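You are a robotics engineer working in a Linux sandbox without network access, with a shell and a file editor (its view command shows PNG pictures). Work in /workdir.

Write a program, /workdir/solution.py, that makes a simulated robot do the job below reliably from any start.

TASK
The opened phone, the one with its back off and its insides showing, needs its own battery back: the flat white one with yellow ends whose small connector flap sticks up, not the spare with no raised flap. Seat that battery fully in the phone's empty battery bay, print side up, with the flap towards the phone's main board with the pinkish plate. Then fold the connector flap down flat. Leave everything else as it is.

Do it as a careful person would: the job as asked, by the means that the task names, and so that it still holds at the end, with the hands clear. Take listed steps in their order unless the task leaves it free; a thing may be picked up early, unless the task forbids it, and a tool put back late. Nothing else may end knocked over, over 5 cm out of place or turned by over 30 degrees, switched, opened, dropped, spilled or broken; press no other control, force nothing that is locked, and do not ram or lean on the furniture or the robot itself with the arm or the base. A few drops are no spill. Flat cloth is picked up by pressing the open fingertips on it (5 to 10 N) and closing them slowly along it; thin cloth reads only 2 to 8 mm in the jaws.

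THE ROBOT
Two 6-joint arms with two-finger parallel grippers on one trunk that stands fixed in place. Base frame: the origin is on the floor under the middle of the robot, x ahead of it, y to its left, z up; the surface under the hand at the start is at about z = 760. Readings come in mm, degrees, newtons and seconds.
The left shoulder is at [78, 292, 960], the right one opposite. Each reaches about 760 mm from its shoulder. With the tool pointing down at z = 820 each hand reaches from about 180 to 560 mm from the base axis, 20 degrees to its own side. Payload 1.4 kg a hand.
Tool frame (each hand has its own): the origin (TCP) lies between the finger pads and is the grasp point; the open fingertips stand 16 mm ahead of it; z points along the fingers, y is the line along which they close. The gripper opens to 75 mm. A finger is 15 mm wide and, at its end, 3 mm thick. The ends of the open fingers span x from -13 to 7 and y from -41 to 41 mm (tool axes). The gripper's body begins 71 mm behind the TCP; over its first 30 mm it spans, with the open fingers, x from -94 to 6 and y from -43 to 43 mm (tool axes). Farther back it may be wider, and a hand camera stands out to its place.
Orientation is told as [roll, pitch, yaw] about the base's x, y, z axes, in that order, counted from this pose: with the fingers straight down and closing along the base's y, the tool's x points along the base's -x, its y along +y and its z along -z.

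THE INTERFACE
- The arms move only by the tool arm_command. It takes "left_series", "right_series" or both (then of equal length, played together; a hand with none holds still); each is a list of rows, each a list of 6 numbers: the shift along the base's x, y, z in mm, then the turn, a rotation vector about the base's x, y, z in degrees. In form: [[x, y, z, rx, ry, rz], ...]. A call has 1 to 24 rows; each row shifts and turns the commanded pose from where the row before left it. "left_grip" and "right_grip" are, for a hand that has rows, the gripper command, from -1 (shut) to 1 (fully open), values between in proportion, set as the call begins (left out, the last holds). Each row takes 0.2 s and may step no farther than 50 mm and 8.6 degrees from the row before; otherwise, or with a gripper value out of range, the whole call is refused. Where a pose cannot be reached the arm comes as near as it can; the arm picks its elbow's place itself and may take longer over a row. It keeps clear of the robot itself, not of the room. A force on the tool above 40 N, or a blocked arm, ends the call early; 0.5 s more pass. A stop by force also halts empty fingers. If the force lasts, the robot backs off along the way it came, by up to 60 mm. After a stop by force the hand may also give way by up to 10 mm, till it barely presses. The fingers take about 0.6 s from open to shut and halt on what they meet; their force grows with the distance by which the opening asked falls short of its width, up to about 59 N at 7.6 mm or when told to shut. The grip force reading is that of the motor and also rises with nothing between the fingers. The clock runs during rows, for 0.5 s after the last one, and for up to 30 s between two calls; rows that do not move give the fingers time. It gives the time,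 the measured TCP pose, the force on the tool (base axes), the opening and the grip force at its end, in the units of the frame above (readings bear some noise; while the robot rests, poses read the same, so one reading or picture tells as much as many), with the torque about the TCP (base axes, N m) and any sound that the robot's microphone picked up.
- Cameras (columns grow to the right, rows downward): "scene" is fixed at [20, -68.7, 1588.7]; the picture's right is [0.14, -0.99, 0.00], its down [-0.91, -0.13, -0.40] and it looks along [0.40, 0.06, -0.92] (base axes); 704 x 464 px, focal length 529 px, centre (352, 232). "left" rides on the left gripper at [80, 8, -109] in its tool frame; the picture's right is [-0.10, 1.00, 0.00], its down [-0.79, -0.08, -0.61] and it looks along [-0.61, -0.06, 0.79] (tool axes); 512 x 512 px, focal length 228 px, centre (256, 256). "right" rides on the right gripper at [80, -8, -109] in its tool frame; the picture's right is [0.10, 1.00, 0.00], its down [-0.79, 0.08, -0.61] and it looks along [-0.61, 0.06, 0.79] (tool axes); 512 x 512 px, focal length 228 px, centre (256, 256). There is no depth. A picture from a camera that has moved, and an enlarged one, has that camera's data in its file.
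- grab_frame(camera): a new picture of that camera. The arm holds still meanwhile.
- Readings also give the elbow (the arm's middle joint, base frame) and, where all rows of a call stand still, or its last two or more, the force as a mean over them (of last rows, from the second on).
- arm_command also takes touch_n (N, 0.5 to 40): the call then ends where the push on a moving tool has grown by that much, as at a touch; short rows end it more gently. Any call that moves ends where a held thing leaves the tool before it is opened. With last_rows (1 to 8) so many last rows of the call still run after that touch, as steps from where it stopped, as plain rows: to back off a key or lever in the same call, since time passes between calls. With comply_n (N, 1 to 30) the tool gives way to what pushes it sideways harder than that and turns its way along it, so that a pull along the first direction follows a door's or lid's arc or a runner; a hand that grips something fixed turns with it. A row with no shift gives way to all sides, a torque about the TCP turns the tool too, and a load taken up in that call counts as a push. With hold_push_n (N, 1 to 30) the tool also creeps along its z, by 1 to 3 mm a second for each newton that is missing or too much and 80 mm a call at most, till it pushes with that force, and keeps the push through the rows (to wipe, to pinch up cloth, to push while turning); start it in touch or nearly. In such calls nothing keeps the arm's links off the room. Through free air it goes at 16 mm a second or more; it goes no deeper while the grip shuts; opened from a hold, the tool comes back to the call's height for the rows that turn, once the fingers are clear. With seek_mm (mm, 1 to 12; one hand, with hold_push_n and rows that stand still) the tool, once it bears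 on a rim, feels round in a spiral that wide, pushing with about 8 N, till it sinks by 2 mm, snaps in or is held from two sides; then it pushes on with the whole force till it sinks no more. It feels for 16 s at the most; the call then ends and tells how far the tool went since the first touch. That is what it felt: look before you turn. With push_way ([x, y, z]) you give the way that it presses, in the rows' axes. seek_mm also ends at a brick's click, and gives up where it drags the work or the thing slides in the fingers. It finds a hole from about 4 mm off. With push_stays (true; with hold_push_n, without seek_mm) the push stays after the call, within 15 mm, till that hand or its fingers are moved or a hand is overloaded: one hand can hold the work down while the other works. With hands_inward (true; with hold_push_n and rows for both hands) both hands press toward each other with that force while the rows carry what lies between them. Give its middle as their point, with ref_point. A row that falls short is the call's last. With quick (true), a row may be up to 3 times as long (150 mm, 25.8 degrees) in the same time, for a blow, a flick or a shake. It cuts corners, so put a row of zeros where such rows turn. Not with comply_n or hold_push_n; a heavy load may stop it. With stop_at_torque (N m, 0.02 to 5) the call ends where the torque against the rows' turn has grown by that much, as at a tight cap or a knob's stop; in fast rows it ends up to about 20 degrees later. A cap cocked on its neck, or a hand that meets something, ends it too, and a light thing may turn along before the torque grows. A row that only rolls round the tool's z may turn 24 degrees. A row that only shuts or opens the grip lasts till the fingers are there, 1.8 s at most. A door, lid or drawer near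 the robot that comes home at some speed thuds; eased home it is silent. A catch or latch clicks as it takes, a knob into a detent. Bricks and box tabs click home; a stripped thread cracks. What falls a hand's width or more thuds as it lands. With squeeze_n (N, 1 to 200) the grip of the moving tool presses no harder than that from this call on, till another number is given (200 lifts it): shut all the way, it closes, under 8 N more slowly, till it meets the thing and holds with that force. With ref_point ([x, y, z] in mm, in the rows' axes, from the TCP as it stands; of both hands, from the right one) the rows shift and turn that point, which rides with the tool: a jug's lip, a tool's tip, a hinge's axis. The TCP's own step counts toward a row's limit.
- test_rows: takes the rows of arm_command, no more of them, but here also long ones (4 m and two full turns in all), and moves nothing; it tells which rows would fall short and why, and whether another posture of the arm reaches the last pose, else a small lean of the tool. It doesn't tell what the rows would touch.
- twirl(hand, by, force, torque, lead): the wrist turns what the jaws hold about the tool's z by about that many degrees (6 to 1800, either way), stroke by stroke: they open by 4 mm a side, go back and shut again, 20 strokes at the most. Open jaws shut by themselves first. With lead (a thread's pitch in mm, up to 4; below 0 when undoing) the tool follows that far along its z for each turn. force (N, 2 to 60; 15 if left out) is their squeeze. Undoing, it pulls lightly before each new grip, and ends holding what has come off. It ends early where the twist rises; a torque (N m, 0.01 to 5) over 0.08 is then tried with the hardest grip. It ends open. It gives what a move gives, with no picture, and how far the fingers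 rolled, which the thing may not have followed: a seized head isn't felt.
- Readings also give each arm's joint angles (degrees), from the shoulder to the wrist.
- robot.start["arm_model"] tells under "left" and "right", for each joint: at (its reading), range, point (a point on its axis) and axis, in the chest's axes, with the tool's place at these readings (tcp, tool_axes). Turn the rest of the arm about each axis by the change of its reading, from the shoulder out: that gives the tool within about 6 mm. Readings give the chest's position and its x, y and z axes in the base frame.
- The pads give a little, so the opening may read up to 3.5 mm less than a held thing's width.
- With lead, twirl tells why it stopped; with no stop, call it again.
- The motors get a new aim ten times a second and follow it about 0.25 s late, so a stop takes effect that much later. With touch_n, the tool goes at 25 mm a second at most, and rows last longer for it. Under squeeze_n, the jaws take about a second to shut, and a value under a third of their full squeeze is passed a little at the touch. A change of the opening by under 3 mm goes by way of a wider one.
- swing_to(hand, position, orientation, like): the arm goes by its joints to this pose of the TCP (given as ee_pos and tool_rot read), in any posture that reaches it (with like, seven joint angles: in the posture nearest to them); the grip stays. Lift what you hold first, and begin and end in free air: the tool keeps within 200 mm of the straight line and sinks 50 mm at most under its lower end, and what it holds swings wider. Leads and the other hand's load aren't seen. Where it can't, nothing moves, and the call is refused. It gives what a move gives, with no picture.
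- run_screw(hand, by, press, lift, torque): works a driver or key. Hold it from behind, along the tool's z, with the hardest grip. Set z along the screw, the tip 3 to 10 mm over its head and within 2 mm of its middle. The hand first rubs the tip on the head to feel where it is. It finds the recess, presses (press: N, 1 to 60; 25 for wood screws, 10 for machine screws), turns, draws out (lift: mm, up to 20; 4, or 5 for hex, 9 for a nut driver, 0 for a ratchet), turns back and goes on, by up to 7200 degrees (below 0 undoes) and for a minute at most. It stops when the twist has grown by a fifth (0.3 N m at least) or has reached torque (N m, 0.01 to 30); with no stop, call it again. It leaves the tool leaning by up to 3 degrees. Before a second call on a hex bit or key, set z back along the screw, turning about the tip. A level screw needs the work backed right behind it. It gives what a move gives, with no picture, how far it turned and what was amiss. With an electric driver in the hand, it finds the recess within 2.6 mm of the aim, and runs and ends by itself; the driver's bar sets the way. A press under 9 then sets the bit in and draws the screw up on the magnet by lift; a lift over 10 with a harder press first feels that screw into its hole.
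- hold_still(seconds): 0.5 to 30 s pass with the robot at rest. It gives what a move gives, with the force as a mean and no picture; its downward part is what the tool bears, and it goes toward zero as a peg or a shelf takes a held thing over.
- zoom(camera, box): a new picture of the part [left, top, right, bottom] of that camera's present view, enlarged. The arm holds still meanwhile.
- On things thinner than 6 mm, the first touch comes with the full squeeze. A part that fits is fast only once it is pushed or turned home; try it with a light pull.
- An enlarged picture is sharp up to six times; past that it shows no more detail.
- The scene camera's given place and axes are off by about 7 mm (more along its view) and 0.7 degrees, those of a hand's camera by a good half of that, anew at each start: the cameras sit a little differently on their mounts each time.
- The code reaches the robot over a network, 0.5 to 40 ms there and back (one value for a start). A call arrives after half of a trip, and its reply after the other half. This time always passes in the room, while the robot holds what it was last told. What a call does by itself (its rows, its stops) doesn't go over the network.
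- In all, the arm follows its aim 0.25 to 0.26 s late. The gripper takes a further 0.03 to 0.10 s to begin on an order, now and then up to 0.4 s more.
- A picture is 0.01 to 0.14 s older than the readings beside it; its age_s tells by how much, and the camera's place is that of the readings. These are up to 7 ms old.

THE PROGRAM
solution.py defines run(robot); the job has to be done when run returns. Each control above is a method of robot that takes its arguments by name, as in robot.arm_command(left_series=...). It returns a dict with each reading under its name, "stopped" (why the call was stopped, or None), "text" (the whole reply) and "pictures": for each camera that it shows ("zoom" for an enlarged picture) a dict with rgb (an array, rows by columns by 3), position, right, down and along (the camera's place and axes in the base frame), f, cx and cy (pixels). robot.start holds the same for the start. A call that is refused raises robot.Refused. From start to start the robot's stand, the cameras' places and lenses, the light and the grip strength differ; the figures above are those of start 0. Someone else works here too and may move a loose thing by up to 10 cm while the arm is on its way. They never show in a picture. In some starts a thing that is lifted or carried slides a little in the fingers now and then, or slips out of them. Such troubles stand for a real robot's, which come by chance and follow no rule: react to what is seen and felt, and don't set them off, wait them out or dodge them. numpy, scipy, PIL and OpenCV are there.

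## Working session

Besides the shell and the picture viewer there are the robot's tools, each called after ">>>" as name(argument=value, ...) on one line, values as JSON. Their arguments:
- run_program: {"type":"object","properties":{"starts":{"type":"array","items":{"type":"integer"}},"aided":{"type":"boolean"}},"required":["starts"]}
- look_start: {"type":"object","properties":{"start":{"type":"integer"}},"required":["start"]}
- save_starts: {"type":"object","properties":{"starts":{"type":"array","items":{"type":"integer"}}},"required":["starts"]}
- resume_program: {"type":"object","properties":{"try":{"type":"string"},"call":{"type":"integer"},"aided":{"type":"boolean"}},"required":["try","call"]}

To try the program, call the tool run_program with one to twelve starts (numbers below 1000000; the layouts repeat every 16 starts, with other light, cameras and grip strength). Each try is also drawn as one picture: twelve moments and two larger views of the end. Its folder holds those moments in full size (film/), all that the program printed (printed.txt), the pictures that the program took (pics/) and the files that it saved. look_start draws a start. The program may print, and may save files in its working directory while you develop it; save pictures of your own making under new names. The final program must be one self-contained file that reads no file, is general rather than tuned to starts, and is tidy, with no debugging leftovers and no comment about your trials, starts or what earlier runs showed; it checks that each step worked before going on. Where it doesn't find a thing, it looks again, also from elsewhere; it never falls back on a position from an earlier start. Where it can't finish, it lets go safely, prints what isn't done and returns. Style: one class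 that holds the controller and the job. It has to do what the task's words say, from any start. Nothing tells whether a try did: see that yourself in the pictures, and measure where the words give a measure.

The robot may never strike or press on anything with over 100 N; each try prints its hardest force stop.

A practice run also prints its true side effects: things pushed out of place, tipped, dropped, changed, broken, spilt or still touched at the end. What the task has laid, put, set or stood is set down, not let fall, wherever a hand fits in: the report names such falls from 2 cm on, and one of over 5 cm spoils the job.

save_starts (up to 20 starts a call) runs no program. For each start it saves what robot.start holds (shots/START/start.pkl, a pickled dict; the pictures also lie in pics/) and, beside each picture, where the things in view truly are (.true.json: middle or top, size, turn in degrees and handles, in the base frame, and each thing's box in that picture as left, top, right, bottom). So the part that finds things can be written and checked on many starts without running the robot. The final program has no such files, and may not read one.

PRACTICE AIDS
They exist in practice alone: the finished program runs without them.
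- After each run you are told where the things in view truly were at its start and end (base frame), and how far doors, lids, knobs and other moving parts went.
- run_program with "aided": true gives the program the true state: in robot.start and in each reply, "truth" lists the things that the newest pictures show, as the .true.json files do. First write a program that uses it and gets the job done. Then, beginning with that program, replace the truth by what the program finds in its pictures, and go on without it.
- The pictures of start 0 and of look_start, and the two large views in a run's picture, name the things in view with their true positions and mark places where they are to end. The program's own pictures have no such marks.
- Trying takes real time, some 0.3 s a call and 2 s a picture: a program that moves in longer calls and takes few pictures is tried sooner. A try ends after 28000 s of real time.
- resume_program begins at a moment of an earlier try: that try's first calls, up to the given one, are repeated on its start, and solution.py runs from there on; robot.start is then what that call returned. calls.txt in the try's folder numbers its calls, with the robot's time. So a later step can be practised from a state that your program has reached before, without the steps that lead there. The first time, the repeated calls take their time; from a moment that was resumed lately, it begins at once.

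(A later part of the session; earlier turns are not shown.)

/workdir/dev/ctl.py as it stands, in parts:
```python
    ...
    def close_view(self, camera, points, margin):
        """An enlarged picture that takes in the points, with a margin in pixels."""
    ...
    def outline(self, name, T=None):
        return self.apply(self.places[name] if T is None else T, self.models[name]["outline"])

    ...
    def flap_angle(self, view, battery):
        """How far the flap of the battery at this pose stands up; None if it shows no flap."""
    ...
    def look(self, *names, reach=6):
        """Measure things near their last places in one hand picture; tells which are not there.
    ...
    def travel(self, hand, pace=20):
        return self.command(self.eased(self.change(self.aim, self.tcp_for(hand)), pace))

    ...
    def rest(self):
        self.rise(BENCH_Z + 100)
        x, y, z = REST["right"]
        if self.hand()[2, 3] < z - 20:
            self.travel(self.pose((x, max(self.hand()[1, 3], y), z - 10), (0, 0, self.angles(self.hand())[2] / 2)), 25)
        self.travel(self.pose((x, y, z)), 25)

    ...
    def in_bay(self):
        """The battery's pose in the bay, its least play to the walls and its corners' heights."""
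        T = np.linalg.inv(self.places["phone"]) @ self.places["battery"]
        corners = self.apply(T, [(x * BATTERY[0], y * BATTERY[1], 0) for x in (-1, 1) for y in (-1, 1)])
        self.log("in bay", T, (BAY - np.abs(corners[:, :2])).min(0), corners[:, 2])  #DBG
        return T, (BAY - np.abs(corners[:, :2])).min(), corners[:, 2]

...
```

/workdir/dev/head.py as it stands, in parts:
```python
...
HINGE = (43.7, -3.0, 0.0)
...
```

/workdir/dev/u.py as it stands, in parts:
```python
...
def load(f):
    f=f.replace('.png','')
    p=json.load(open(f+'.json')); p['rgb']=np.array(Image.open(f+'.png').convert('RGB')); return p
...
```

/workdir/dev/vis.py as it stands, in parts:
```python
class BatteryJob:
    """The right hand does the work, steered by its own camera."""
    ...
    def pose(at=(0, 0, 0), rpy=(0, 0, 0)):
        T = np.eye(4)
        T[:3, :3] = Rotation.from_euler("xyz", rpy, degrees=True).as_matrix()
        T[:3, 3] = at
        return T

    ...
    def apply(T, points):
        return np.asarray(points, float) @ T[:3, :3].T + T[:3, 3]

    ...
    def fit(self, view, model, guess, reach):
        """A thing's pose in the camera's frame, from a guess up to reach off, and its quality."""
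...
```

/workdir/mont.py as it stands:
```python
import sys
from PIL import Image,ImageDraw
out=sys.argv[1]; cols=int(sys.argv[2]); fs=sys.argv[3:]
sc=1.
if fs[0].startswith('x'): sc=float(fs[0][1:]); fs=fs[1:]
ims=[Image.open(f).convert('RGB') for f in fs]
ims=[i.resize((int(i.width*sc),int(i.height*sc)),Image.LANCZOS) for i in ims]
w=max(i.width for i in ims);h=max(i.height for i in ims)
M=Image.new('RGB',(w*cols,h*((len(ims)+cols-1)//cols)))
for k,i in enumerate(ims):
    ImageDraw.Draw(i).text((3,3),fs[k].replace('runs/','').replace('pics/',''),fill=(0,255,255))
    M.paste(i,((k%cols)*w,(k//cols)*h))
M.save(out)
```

```bash
cd /workdir; cat > last.sh <<'E'
ls -d runs/* | tail -${1:-1}
E
tr -s ' ' < $(sh last.sh)/printed.txt | cut -c1-220
```

```text
 . 3.6 [ 263.53 -191.32 980.2 0.29 -0.12 0.17] lag [-3.5 -0.4 -0.2] [3.5, 0.2, 1.8] 75.1 0.1 
 . 4.5 [ 261.93 -217.24 989.2 0.17 -0.11 -0. ] lag [-1.9 -2.7 0.8] [1.4, 1.5, 1.8] 75.1 0.0 
 match scene phone 0.8 [293.04 -22.25 775. 0. 0. 78. ]
 fit phone 12 0.94 [288.71 -24.24 789.04 0.22 0.07 78.86]
 match scene battery 0.84 [451.06 -38.22 775. 0. 0. 12. ]
 fit battery 12 1.0 [440.87 -38.73 794.3 1.41 0.41 15.74]
 flap 28 0.84
 . 11.7 [260.57 -25.57 956.6 0.19 -0.41 78.52] lag [-0.5 1.5 -2.1] [-0.7, -2.9, -1.2] 75.1 0.1 
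 . 13.4 [290.11 -21.16 860.29 -0.17 -0.91 78.82] lag [-1. -2.8 -5.8] [-0.7, -0.4, 2.0] 75.1 0.1 
 fit phone 24 0.93 [291.99 -2.42 765.61 2.25 -3.75 80.11]
mount 0.7 [-3.78 -0.15 2.65] [-0.33 0.12 -0.09 0.02 -0.03 -0.16]
 fit phone 6 0.95 [291.12 -6.05 768.22 2.37 -3.81 80.01]
skew [-4.16 -1.67 0. ] [293.81 -12.77 767.43 0. -0. 80.09]
 . 16.0 [290.08 -21.25 860.19 -2.54 2.85 78.74] lag [-1. -2.7 -5.7] [0.2, 0.7, 1.5] 75.1 0.0 
lean 0 [np.float64(15.486762065559446)]
 . 19.1 [442.93 -38.46 854.28 1.14 -0.22 16.38] lag [-1.1 -1.5 -4.5] [-7.6, -3.6, -1.5] 75.1 0.0 
 fit battery 24 1.0 [449.74 -30.88 783.19 1.18 -1.41 17.01]
lean 0 [np.float64(17.632803944166824)]
 . 21.2 [447.24 -35.34 817.38 1.45 -0.73 16.25] lag [-1. 0.3 -3. ] [-7.3, -3.2, -0.3] 75.1 0.2 
 . 22.1 [450.16 -31.72 812.78 1.64 -1.61 16.52] lag [-2.4 -0.4 -8. ] [-0.4, -1.0, 1.8] 75.1 0.1 
 . 23.1 [449.01 -31.89 805.28 1.43 -1.38 16.79] lag [-1.8 -0. -6.9] [-2.0, -2.1, 1.3] 75.1 0.0 
 fit battery 6 1.0 [447.51 -29.39 782.53 1.07 -1.71 17.47]
 . 24.4 [448.39 -30.38 793.67 1.02 -1.56 17.21] lag [-2.3 0.1 -7.3] [-4.2, -1.8, 1.3] 75.1 0.1 
 . 25.1 [448.21 -30.18 788.97 1.04 -1.66 17.33] lag [-2.8 0.5 -6.6] [3.7, 1.8, 1.0] 75.1 0.0 
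 fit battery 6 1.0 [447.1 -29.32 783.08 1. -1.76 17.44]
 . 26.3 [447.21 -29.28 781.57 1.04 -1.66 17.41] lag [-2.5 0.2 -6.3] [0.6, 1.3, 1.4] 75.1 0.1 
 . 27.0 [448.16 -29.03 781.17 1.12 -1.84 17.41] lag [-3.5 0.1 -7.9] [-0.1, -0.2, 1.1] 75.1 0.1 
 . 27.7 [447.88 -28.83 780.17 1.13 -1.96 17.45] lag [-3.8 -0.2 -8.5] [5.0, 1.4, 3.7] 75.1 0.1 
 . 28.5 [447.78 -28.63 779.87 1.14 -1.94 17.54] lag [-4.2 -0.7 -9.2] [6.4, 4.0, 3.8] 75.1 0.0 
 . 29.3 [447.14 -28.87 779.77 1.02 -1.74 17.54] lag [-4. -0.8 -9.9] [-8.9, -6.7, 2.8] 75.1 0.2 
 . 30.0 [447.46 -28.46 779.97 1.04 -1.83 17.54] lag [ -4.2 -1.5 -10.8] [-0.8, 0.6, 3.0] 75.1 0.1 
 . 30.7 [447.66 -28.66 779.77 1.04 -1.83 17.54] lag [ -4.6 -1.8 -11.4] [-0.1, -0.6, 4.1] 75.1 0.1 
 . 31.4 [447.56 -28.56 779.67 1.04 -1.83 17.54] lag [ -4.8 -2.2 -12. ] [3.2, 1.0, 4.0] 75.1 0.1 
 . 32.2 [447.66 -28.86 779.47 1.04 -1.83 17.54] lag [ -5.1 -2.4 -12.4] [5.9, 3.8, 4.1] 75.1 0.1 
 fit battery 3 1.0 [446.51 -29.29 782.31 0.89 -2.02 17.43]
before grip [ 1.12 0.02 -2.89 0.14 0.17 0.09]
 . 35.1 [446.91 -27.89 779.57 1.32 -1.73 17.54] lag [ -4.4 -3.3 -12.5] [2.7, 1.9, 4.4] 63.5 21.7 
 fit battery 3 1.0 [446.1 -28.12 782.37 1.12 -2.35 17.56]
gripped [ 0.72 -0.08 -2.83 0.21 0.61 -0.04]
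 . 37.4 [444.28 -29.79 790.77 1.25 -0.86 17.34] lag [2.4 1.8 6.8] [-3.3, -1.6, -2.5] 63.5 21.9 
 fit battery 3 1.0 [443.51 -30. 793.57 1.02 -1.47 17.38]
lifted [ 0.73 -0.08 -2.81 0.22 0.61 -0.04]
 . 40.8 [292.54 -13.58 787.32 0.91 1.09 79.43] lag [1.3 1.4 5.1] [3.5, 3.2, -1.0] 63.5 21.4 
 fit battery 3 1.0 [292.37 -14.33 790.22 0.68 0.48 79.46]
 fit phone 3 0.88 [292.91 -10.86 768.46 -0.27 -0.23 80.32]
held [ 0.79 -0.07 -2.89 0.21 0.6 -0.03]
in bay [-3.43 -0.15 21.78 0.95 0.71 -0.86] [-2.2 1.59] [21.8 22.85 20.7 21.75]
 . 41.9 [293.27 -10.51 783.82 0.23 0.34 80.27] lag [0.9 0.8 2.2] [1.2, 0.7, -0.3] 63.5 22.1 
 . 42.6 [294.92 -8.32 782.81 -0.22 -0.08 80.5 ] lag [-0.8 -1. -0.8] [-1.3, -3.6, 0.7] 63.5 22.0 
 . 43.4 [294.35 -8.2 781.11 -0.33 -0.17 80.5 ] lag [-1.5 -2.2 -2.5] [0.9, 0.2, 0.3] 63.5 21.8 
 . 44.1 [292.31 -10.85 778.01 0.05 0.41 80.44] lag [-0.4 -1. -1.5] [-0.5, -1.8, 0.7] 63.5 21.9 
 fit battery 3 1.0 [292.11 -11.58 780.88 -0.15 -0.18 80.5 ]
 fit phone 3 0.92 [292.69 -11.06 768.04 -0.14 -0.17 80.37]
held [ 0.75 -0.08 -2.87 0.21 0.6 -0.04]
in bay [-0.56 0.46 12.84 -0.01 -0. 0.13] [1.07 1.84] [12.85 12.83 12.85 12.84]
 . 45.0 [292.08 -10.8 773.71 0.18 0.62 80.44] lag [ 0.2 -0.7 -2.3] [-2.0, -2.0, 1.0] 63.5 21.9 
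 . 45.7 [293.68 -8.7 771.51 -0.13 0.22 80.44] lag [-0.7 -2.5 -2.3] [3.6, 2.7, 0.4] 63.5 21.7 
 . 46.5 [292.54 -10.55 769.41 -0.03 0.4 80.44] lag [-0.2 -1.8 -0.7] [-2.1, -3.5, 0.0] 63.5 22.2 
 fit battery 3 1.0 [292.32 -11.31 772.28 -0.25 -0.16 80.49]
 fit phone 3 0.95 [292.6 -11.29 768.21 -0.1 -0.11 80.36]
held [ 0.78 -0.08 -2.87 0.22 0.58 -0.03]
in bay [-0.06 0.27 4.08 -0.16 -0.05 0.13] [1.57 2.03] [4.12 3.95 4.2 4.03]
 . 48.5 [292.84 -10.75 769.41 -0.03 0.4 80.44] lag [-0.5 -1.6 -0.7] [-0.8, -2.0, 0.0] 72.5 0.1 
 fit battery 3 1.0 [292.65 -11.54 766.82 -0.28 0.11 80.48]
 fit phone 3 0.94 [292.93 -11.51 768.16 -0.07 -0.1 80.35]
in bay [-0.08 0.27 -1.34 -0.2 0.2 0.13] [1.55 2.02] [-1.07 -1.3 -1.38 -1.61]
 . 50.2 [290.94 -13.37 787.81 0.55 1.31 80.34] lag [1.7 2.4 6.6] [0.0, 0.5, -1.8] 72.5 0.0 
 fit battery 3 1.0 [292.64 -11.55 767.19 -0.12 0.06 80.35]
 fit phone 3 0.95 [292.91 -11.57 768.77 0.03 -0.13 80.2 ]
in bay [-0.03 0.27 -1.58 -0.16 0.18 0.15] [1.59 2.01] [-1.35 -1.52 -1.63 -1.81]
 . 55.6 [292.1 -12.2 791.31 0.34 1.04 80.33] lag [0.6 1.3 3.1] [1.5, 2.2, -0.9] 0.0 18.4 
lean 0 [np.float64(35.63707372367919)]
 . 56.5 [292.88 -10.97 786.61 -0.15 0.1 80.39] lag [0.3 0.6 0.7] [2.1, 2.2, -0.4] 0.0 19.0 
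 . 57.2 [293.66 -10.27 784.51 -0.35 -0.29 80.39] lag [-0.6 -0.4 -1. ] [1.1, 1.2, -0.3] 0.0 18.7 
 . 58.0 [293.16 -10.77 783.22 -0.35 -0.29 80.39] lag [-0.8 -0.8 -2. ] [1.9, 2.1, 0.6] 0.0 18.4 
 fit battery 3 1.0 [293.21 -11.31 766.98 -0.34 -0.06 80.44]
 fit phone 3 0.98 [293.46 -11.32 768.52 -0.16 -0.26 80.3 ]
 . 59.0 [293.33 -11.69 780.91 -0.25 -0.17 80.27] lag [-0.9 -0.2 -4.1] [1.0, 1.9, 0.8] 0.0 18.8 
 . 59.7 [293.6 -9.52 779.32 -0.45 -0.47 80.39] lag [-1.2 -2. -5.2] [-0.5, -0.1, 1.3] 0.0 18.6 
 . 60.4 [292.14 -11.46 775.91 -0.35 0.03 80.56] lag [-0.1 -1.4 -3.5] [-2.1, -4.0, 1.4] 0.0 18.8 
 . 61.1 [292.62 -11.95 776.01 -0.23 0.01 80.39] lag [ 0.2 -0.8 -2.8] [1.4, 1.7, 0.0] 0.0 19.1 
 . 61.8 [293.25 -11. 775.71 -0.33 -0.17 80.5 ] lag [-0.1 -1.4 -5. ] [0.2, -0.5, 2.7] 0.0 19.1 
 . 62.6 [293.89 -10.45 773.41 -0.46 -0.38 80.5 ] lag [-0.8 -2. -5.2] [1.0, 0.9, 1.3] 0.0 19.2 
 . 63.3 [292.5 -12.56 768.61 -0.24 0.41 80.44] lag [ 0.2 -0.6 -2.9] [-2.8, -4.0, 0.4] 0.0 19.0 
 . 64.0 [293.24 -11.15 767.91 -0.35 -0. 80.5 ] lag [-0.2 -1.3 -4.7] [1.0, 0.6, 3.2] 0.0 18.9 heard: snap
 . 64.7 [293.67 -11.36 767.71 -0.44 0.02 80.5 ] lag [-0.6 -1.1 -7. ] [-0.8, -0.6, 2.8] 0.0 18.8 
 . 65.4 [293.67 -11.36 767.51 -0.44 0.02 80.5 ] lag [-0.6 -1.1 -9.3] [-1.3, -1.5, 4.4] 0.0 18.8 
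 . 66.1 [293.47 -11.16 767.51 -0.44 0.02 80.5 ] lag [ -0.4 -1.3 -11.8] [-0.8, -0.9, 5.9] 0.0 18.4 
 . 66.9 [293.37 -11.06 767.21 -0.44 0.02 80.5 ] lag [ -0.3 -1.4 -14. ] [-0.3, 0.0, 7.3] 0.0 18.6 
pressed 0.23260414018659503
 fit battery 3 1.0 [293.48 -10.43 765.95 -0.37 -0.09 80.4 ]
 fit phone 3 0.97 [293.44 -11.37 767.15 -0.15 -0.26 80.25]
at [-0.64 -0. 1.26 -0.07 0.12 0.08]
 . 68.9 [290.79 -14.61 782.91 0.06 1.01 80.44] lag [2.4 3.3 6.3] [-1.3, -2.3, -0.9] 0.0 19.2 
 fit battery 3 1.0 [293.18 -10.88 767.26 -0.28 0.08 80.35]
 fit phone 3 0.96 [293.12 -11.83 768.59 -0.1 -0.16 80.2 ]
in bay [ 0.94 0.11 -1.33 -0.18 0.24 0.15] [0.67 2.18] [-1.04 -1.25 -1.42 -1.62]
 . 71.0 [304.53 24.2 790.72 -0.87 -0.97 80.34] lag [-1.5 1.4 -2.7] [-2.9, -4.8, 0.7] 0.0 19.1 
 . 71.9 [304.49 34.05 784.32 -0.46 -0.38 80.5 ] lag [-1.5 1. -2.9] [-5.7, -8.6, 1.1] 0.0 18.6 
 . 72.6 [304.75 36.27 781.81 -0.34 -0.06 80.56] lag [-1.8 1.2 -2.6] [-3.5, -5.3, -0.4] 0.0 19.1 
 fit battery 3 1.0 [293.64 -10.71 766.91 0.02 0.13 80.54]
 fit phone 3 0.91 [293.68 -11.3 768.26 0.08 -0.06 80.39]
 . 73.5 [304.78 37. 778.01 -0.1 0.22 80.68] lag [-1.8 1.5 -2.3] [-2.2, -4.4, 1.0] 0.0 18.4 
 . 74.2 [304.24 36.95 776.41 -0.01 0.46 80.68] lag [-1.3 2. -3.2] [-1.4, -3.9, 0.5] 0.0 19.5 
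 . 75.0 [304.74 37.15 774.91 -0.01 0.46 80.68] lag [-1.5 2.2 -4.2] [-2.1, -4.4, 2.0] 0.0 18.5 
 . 75.7 [305.81 39.74 774.02 -0.18 -0.28 80.21] lag [-2.5 0.1 -5.8] [-1.5, -2.1, 1.4] 0.0 19.0 
 . 76.4 [305.74 40.69 772.62 -0.25 -0.48 80.28] lag [-2.9 -1.7 -6.9] [0.3, -0.4, 1.0] 0.0 18.9 
 . 77.1 [305.23 40.41 770.62 -0.25 -0.17 80.5 ] lag [-2.9 -3. -7.4] [-0.7, -2.3, 3.1] 0.0 19.1 
 . 77.8 [305.63 40.43 770.32 -0.24 -0.28 80.5 ] lag [-3.5 -4.3 -9.6] [2.2, 1.4, 2.5] 0.0 18.9 
 . 78.6 [306. 39.74 769.62 -0.15 -0.27 80.27] lag [ -4.4 -4.9 -11.4] [-2.5, -3.2, 3.4] 0.0 18.7 heard: thud
 . 79.3 [305.93 39.73 769.42 -0.24 -0.28 80.5 ] lag [ -4.9 -5.8 -13.7] [-2.5, -3.9, 5.3] 0.0 18.2 
 . 80.0 [306.03 40.06 769.42 -0.23 -0.39 80.5 ] lag [ -5.6 -7.1 -16.2] [1.2, 2.6, 6.6] 0.0 18.5 
pressed 2.6157767813785995
 fit battery 3 1.0 [294.62 -11.01 766.38 0.07 0.01 80.49]
 fit phone 3 0.9 [294.67 -11.6 767.59 0.14 -0.26 80.31]
at [52.25 -2.81 3.06 -0.31 -0.39 0. ]
 . 82.1 [304.59 37.46 784.91 0.17 0.42 80.44] lag [1.3 2.4 6.5] [-0.7, -1.6, -2.0] 0.0 18.5 
 . 84.2 [304.68 37.63 786.41 0.16 0.53 80.44] lag [1.2 2.2 5. ] [-0.1, 0.8, -1.0] 74.5 0.0 
 . 85.4 [293.78 -11.99 788.01 0.15 0.62 80.27] lag [0.8 0.8 3.9] [4.6, 7.0, -2.3] 74.5 0.1 
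 fit battery 3 1.0 [294.47 -10.98 767.4 -0.24 -0.08 80.27]
 fit phone 3 0.94 [294.41 -11.91 768.72 -0.18 -0.31 80.13]
in bay [ 0.92 0.1 -1.33 -0.05 0.23 0.14] [0.7 2.19] [-1.13 -1.19 -1.47 -1.53]
 flap 10 0.68
 . 87.3 [291.9 -14.99 852.01 0.63 1.41 80.22] lag [1.7 2.8 8. ] [-0.8, 0.6, -2.0] 74.5 0.1 
 . 89.7 [259.77 -14.99 975.43 -0.17 0.52 40.41] lag [ 0.1 -0.1 4.6] [-0.8, -0.9, -2.5] 74.5 0.0 
 . 92.0 [ 261.88 -219.56 988.76 -0.06 -0.17 0.17] lag [-1.8 -0.5 1.2] [3.9, 1.9, 3.1] 74.5 0.1 
{'name': 'opened phone', 'centre': [300.0, -14.0, 766.0], 'size': [164.0, 76.0, 8.0], 'yaw': -101.0, 'tilt': 0, 'foot_top_z': [762.0, 770.0]}
{'name': 'battery connector', 'centre': [311.0, 26.0, 771.0], 'handles': [[311.0, 28.0, 771.0]], 'moves': 'turns', 'axis': [0.98, -0.19, 0.0], 'pivot': [310.0, 21.0, 770.0], 'now': -0.4, 'shut_open': [0.0, 70.0]}
 
```

```bash
cd /workdir; R=$(sh last.sh); F=($(ls $R/pics/*zoom.png)); echo ${#F[@]}; python3 mont.py pics/a.png 3 ${F[3]} ${F[9]} ${F[13]} ${F[15]} ${F[20]} ${F[21]}; tail -12 $R/calls.txt
```

```text
22
83 78.6 s arm_command
84 79.3 s arm_command
85 80.0 s arm_command
86 80.0 s zoom
87 82.1 s arm_command
88 84.2 s arm_command
89 85.4 s arm_command
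90 85.4 s zoom
91 87.3 s arm_command
92 89.7 s arm_command
93 92.0 s arm_command
94 92.0 s grab_frame
```

View /workdir/pics/a.png

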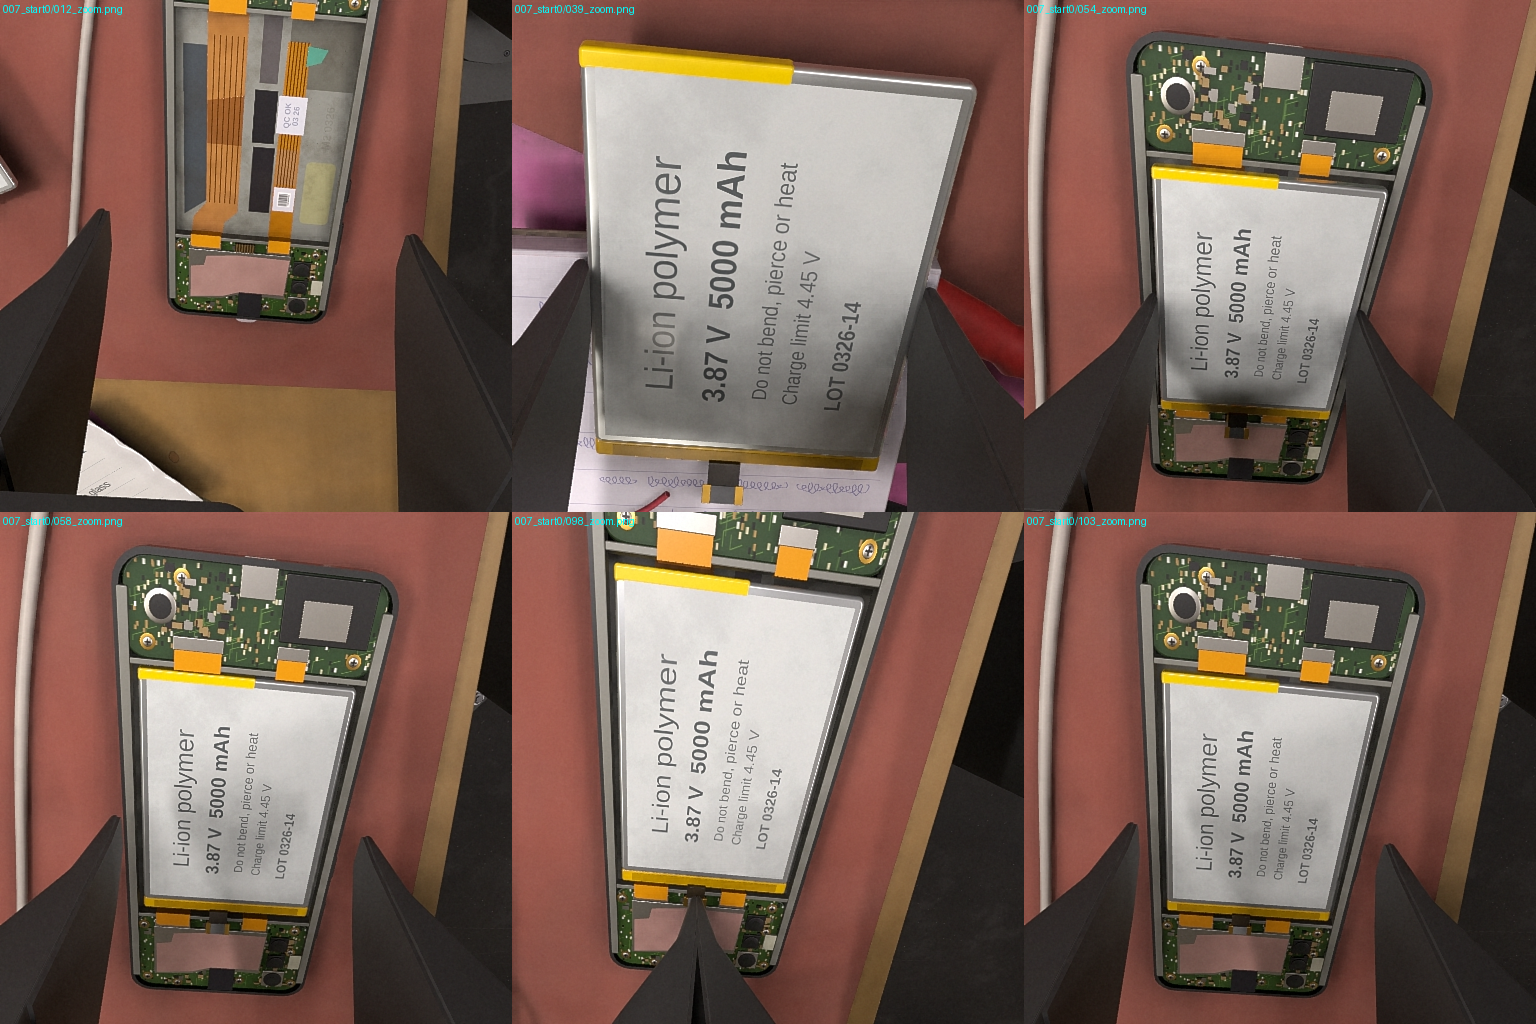

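```bash
cd /workdir; cat > dev/e5.py <<'E'

def run(robot):
    import pickle
    st=pickle.load(open('/workdir/shots/0/start.pkl','rb'))
    robot.start.setdefault('arm_model',st['arm_model']); robot.start['pictures']=st['pictures']
    J=BatteryJob(robot); J.skew=np.array([-4.16,-1.67,0]); J.mount[:3,3]+=[-3.78,-.15,2.65]
    J.trace=lambda:0
    P=J.pose((294.4,-11.9,768.7),(0,0,80.1)); J.places=dict(phone=P,battery=P); V=[]
    for at,rpy in [((0,0,25),(0,0,0)),((50,0,30),(0,0,0)),((100,0,45),(0,0,0)),((30,0,30),(0,25,0)),((20,0,30),(0,-20,0)),((20,0,35),(0,0,60)),((20,0,35),(0,0,90)),((20,0,35),(0,0,-90)),((0,0,120),(0,0,0))]:
        J.travel(P@J.pose(at,rpy)); J.look('battery','phone',reach=12); J.in_bay(); J.flap_angle(J.seen,J.places['battery'])
        v=J.close_view('right',J.apply(J.places['battery'],[HINGE]),40); J.flap_angle(v,J.places['battery']); V.append((v,J.places['battery'],J.places['phone']))
        for t in robot.grab_frame(camera='right')['truth']:
            if 'white phone batt' in t['name']: print(t)
    J.rest()
    v=J.close_view('scene',J.outline('phone'),10)
    for n in('phone','battery'): 
        T,q=J.fit(v,J.models[n],np.linalg.inv(v['camera'])@J.pose((288.7,-24.7,789),(0,0,78.9)),3); J.places[n]=v['camera']@T
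    J.in_bay()
    J.close_view('scene',[(650,-440,765)],60)
    pickle.dump(V,open('v.pkl','wb')); print(' '*1500)
E
cat dev/head.py dev/vis.py dev/ctl.py dev/e5.py > solution.py
```

```text
(no output)
```

>>> resume_program(try="runs/007_start0", call=89, aided=true)

```text
start 0: the program ran to its end; ended at 120 s after 41 calls; force stops 0; side effects: none; picture: runs/008_start0/film.png
truly, at the start (base frame, mm): opened phone middle [300.0, -13.0, 766.0], turned -101.0 degrees; battery connector middle [493.0, -25.0, 788.0], turned to 40.0 degrees (shut 0.0, open 70.0); dark blue phone middle [453.0, -192.0, 903.0], turned -120.0 degrees; multimeter hold button middle [321.0, -258.0, 799.0], slid to -0.0 (shut 0.0, open 2.0); phone stand middle [456.0, -194.0, 835.0], turned -120.0 degrees; multimeter dial middle [291.0, -275.0, 801.0], turned to 0.0 degrees (shut 0.0, open 225.0); black test probe middle [334.0, -229.0, 769.0], turned 179.0 degrees; screen glue tube middle [338.0, -175.0, 771.0], turned -171.0 degrees; red test probe middle [354.0, -208.0, 766.0], turned -160.0 degrees; multimeter light button middle [318.0, -297.0, 799.0], slid to -0.0 (shut 0.0, open 2.0); brass nozzle middle [378.0, -218.0, 766.0], turned -134.0 degrees; solder reel middle [375.0, 233.0, 778.0], turned -90.0 degrees; glue tube cap middle [273.0, -186.0, 772.0], turned -171.0 degrees; multimeter middle [297.0, -276.0, 787.0], turned -95.0 degrees; yellow jumper wire spool middle [405.0, -242.0, 769.0], turned -90.0 degrees; sleeved phone display middle [464.0, 207.0, 782.0], turned -147.0 degrees
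truly, at the end (base frame, mm): opened phone middle [300.0, -14.0, 766.0], turned -101.0 degrees; multimeter dial middle [291.0, -275.0, 801.0], turned to 0.0 degrees (shut 0.0, open 225.0); dark blue phone middle [453.0, -192.0, 903.0], turned -120.0 degrees; multimeter hold button middle [321.0, -258.0, 799.0], slid to -0.0 (shut 0.0, open 2.0); multimeter light button middle [318.0, -297.0, 799.0], slid to -0.0 (shut 0.0, open 2.0); black test lead middle [213.0, -262.0, 787.0]; solder reel middle [375.0, 233.0, 778.0], turned -90.0 degrees; multimeter middle [297.0, -276.0, 787.0], turned -95.0 degrees; glue tube cap middle [273.0, -186.0, 772.0], turned -171.0 degrees; black test probe middle [334.0, -229.0, 769.0], turned 179.0 degrees; left mouse button middle [290.0, -335.0, 786.0], turned to -0.0 degrees (shut 0.0, open 1.0); screen glue tube middle [338.0, -175.0, 771.0], turned -171.0 degrees; red test probe middle [354.0, -208.0, 766.0], turned -160.0 degrees; mouse wheel middle [295.0, -345.0, 782.0], turned to 0.0 degrees (shut 0.0, open 360.0); steel shim middle [407.0, 267.0, 761.0], turned -89.0 degrees; right mouse button middle [292.0, -357.0, 786.0], turned to -0.0 degrees (shut 0.0, open 1.0)
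truly, parts that move: battery connector turns from 0 (shut) to 70 (open) degrees: 40 at the start, -0.5 to 40 on the way, -0.4 at the end; multimeter hold button slides from 0 (shut) to 2 (open) mm: -0 at the start, -0 to -0 on the way, -0 at the end; multimeter dial turns from 0 (shut) to 225 (open) degrees: 0 at the start, 0 to 0 on the way, 0 at the end; multimeter light button slides from 0 (shut) to 2 (open) mm: -0 at the start, -0 to -0 on the way, -0 at the end; left mouse button turns from 0 (shut) to 1 (open) degrees: -0 at the start, -0 to -0 on the way, -0 at the end; mouse wheel turns from 0 (shut) to 360 (open) degrees: 0 at the start, 0 to 0 on the way, 0 at the end; right mouse button turns from 0 (shut) to 1 (open) degrees: -0 at the start, -0 to -0 on the way, -0 at the end; opened phone volume button slides from 0 (shut) to 1 (open) mm: -0 at the start, -0 to -0 on the way, -0 at the end
white phone battery', 'centre': [299.0, -21.0, 768.0], 'size': [88.0, 64.0, 4.0], 'yaw': -101.0, 'tilt': 0, 'foot_top_z': [766.0, 770.0]}
  fit battery 12 1.0 [295.88 -13.28 770.99  -0.51   0.01  80.34]
  fit phone 12 0.9 [295.01 -13.21 772.59  -0.45  -0.09  80.23]
in bay [ 0.08 -0.86 -1.61 -0.06  0.1   0.11] [1.56 1.45] [-1.49 -1.56 -1.65 -1.72]
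  flap 12 0.69
  flap 6 0.73
{'name': 'white phone battery', 'centre': [299.0, -21.0, 768.0], 'size': [88.0, 64.0, 4.0], 'yaw': -101.0, 'tilt': 0, 'foot_top_z': [766.0, 770.0]}
  fit battery 12 1.0 [295.12 -10.18 767.42  -0.38  -0.06  80.65]
  fit phone 12 0.94 [295.09 -11.18 769.54  -0.1   -0.21  80.5 ]
in bay [ 0.98  0.14 -2.12 -0.28  0.16  0.15] [0.64 2.15] [-1.85 -2.16 -2.09 -2.4 ]
  flap 4 0.59
  flap 2 0.74
{'name': 'white phone battery', 'centre': [299.0, -21.0, 768.0], 'size': [88.0, 64.0, 4.0], 'yaw': -101.0, 'tilt': 0, 'foot_top_z': [766.0, 770.0]}
in bay [ 1.2  -2.54 -7.97 -0.26  0.1   0.12] [ 0.44 -0.24] [-7.75 -8.04 -7.9  -8.19]
```

```bash
cd /workdir; tr -s ' ' < $(sh last.sh)/printed.txt | grep -v fit | cut -c1-220; cp $(ls $(sh last.sh)/pics/*.png | tail -1) pics/a.png
```

```text
in bay [ 0.95 0.11 -1.4 -0.11 0.17 0.14] [0.68 2.18] [-1.21 -1.33 -1.47 -1.6 ]
 flap 10 0.64
 flap 6 0.74
{'name': 'white phone battery', 'centre': [299.0, -21.0, 768.0], 'size': [88.0, 64.0, 4.0], 'yaw': -101.0, 'tilt': 0, 'foot_top_z': [766.0, 770.0]}
in bay [ 0.62 0.14 -1.61 0.1 0.16 0.18] [0.98 2.12] [-1.54 -1.43 -1.79 -1.69]
 flap 4 0.59
 flap -6 0.74
{'name': 'white phone battery', 'centre': [299.0, -21.0, 768.0], 'size': [88.0, 64.0, 4.0], 'yaw': -101.0, 'tilt': 0, 'foot_top_z': [766.0, 770.0]}
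in bay [ 0.1 0.09 -1.74 0.21 -0.03 0.15] [1.52 2.19] [-1.88 -1.65 -1.83 -1.6 ]
 flap -2 0.75
 flap -2 0.79
{'name': 'white phone battery', 'centre': [299.0, -21.0, 768.0], 'size': [88.0, 64.0, 4.0], 'yaw': -101.0, 'tilt': 0, 'foot_top_z': [766.0, 770.0]}
in bay [ 0.18 0.12 -1.84 0.51 -0.27 0.13] [1.45 2.18] [-2.33 -1.77 -1.91 -1.35]
 flap -6 0.71
 flap 0 0.8
{'name': 'white phone battery', 'centre': [299.0, -21.0, 768.0], 'size': [88.0, 64.0, 4.0], 'yaw': -101.0, 'tilt': 0, 'foot_top_z': [766.0, 770.0]}
in bay [ 1.11 0.09 -1.03 -0.09 0.1 0.13] [0.51 2.2 ] [-0.9 -1.01 -1.05 -1.16]
 flap 8 0.67
 flap 6 0.74
{'name': 'white phone battery', 'centre': [299.0, -21.0, 768.0], 'size': [88.0, 64.0, 4.0], 'yaw': -101.0, 'tilt': 0, 'foot_top_z': [766.0, 770.0]}
in bay [ 0.43 0.77 -1.52 -0.05 0.11 0.19] [1.16 1.48] [-1.41 -1.46 -1.57 -1.63]
 flap 6 0.67
 flap 10 0.74
{'name': 'white phone battery', 'centre': [299.0, -21.0, 768.0], 'size': [88.0, 64.0, 4.0], 'yaw': -101.0, 'tilt': 0, 'foot_top_z': [766.0, 770.0]}
in bay [-0.11 0.92 -1.65 0.12 0.08 0.19] [1.48 1.33] [-1.65 -1.52 -1.77 -1.65]
 flap 2 0.74
 flap 4 0.77
{'name': 'white phone battery', 'centre': [299.0, -21.0, 768.0], 'size': [88.0, 64.0, 4.0], 'yaw': -101.0, 'tilt': 0, 'foot_top_z': [766.0, 770.0]}
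in bay [ 0.08 -0.86 -1.61 -0.06 0.1 0.11] [1.56 1.45] [-1.49 -1.56 -1.65 -1.72]
 flap 12 0.69
 flap 6 0.73
{'name': 'white phone battery', 'centre': [299.0, -21.0, 768.0], 'size': [88.0, 64.0, 4.0], 'yaw': -101.0, 'tilt': 0, 'foot_top_z': [766.0, 770.0]}
in bay [ 0.98 0.14 -2.12 -0.28 0.16 0.15] [0.64 2.15] [-1.85 -2.16 -2.09 -2.4 ]
 flap 4 0.59
 flap 2 0.74
{'name': 'white phone battery', 'centre': [299.0, -21.0, 768.0], 'size': [88.0, 64.0, 4.0], 'yaw': -101.0, 'tilt': 0, 'foot_top_z': [766.0, 770.0]}
in bay [ 1.2 -2.54 -7.97 -0.26 0.1 0.12] [ 0.44 -0.24] [-7.75 -8.04 -7.9 -8.19]
 
```

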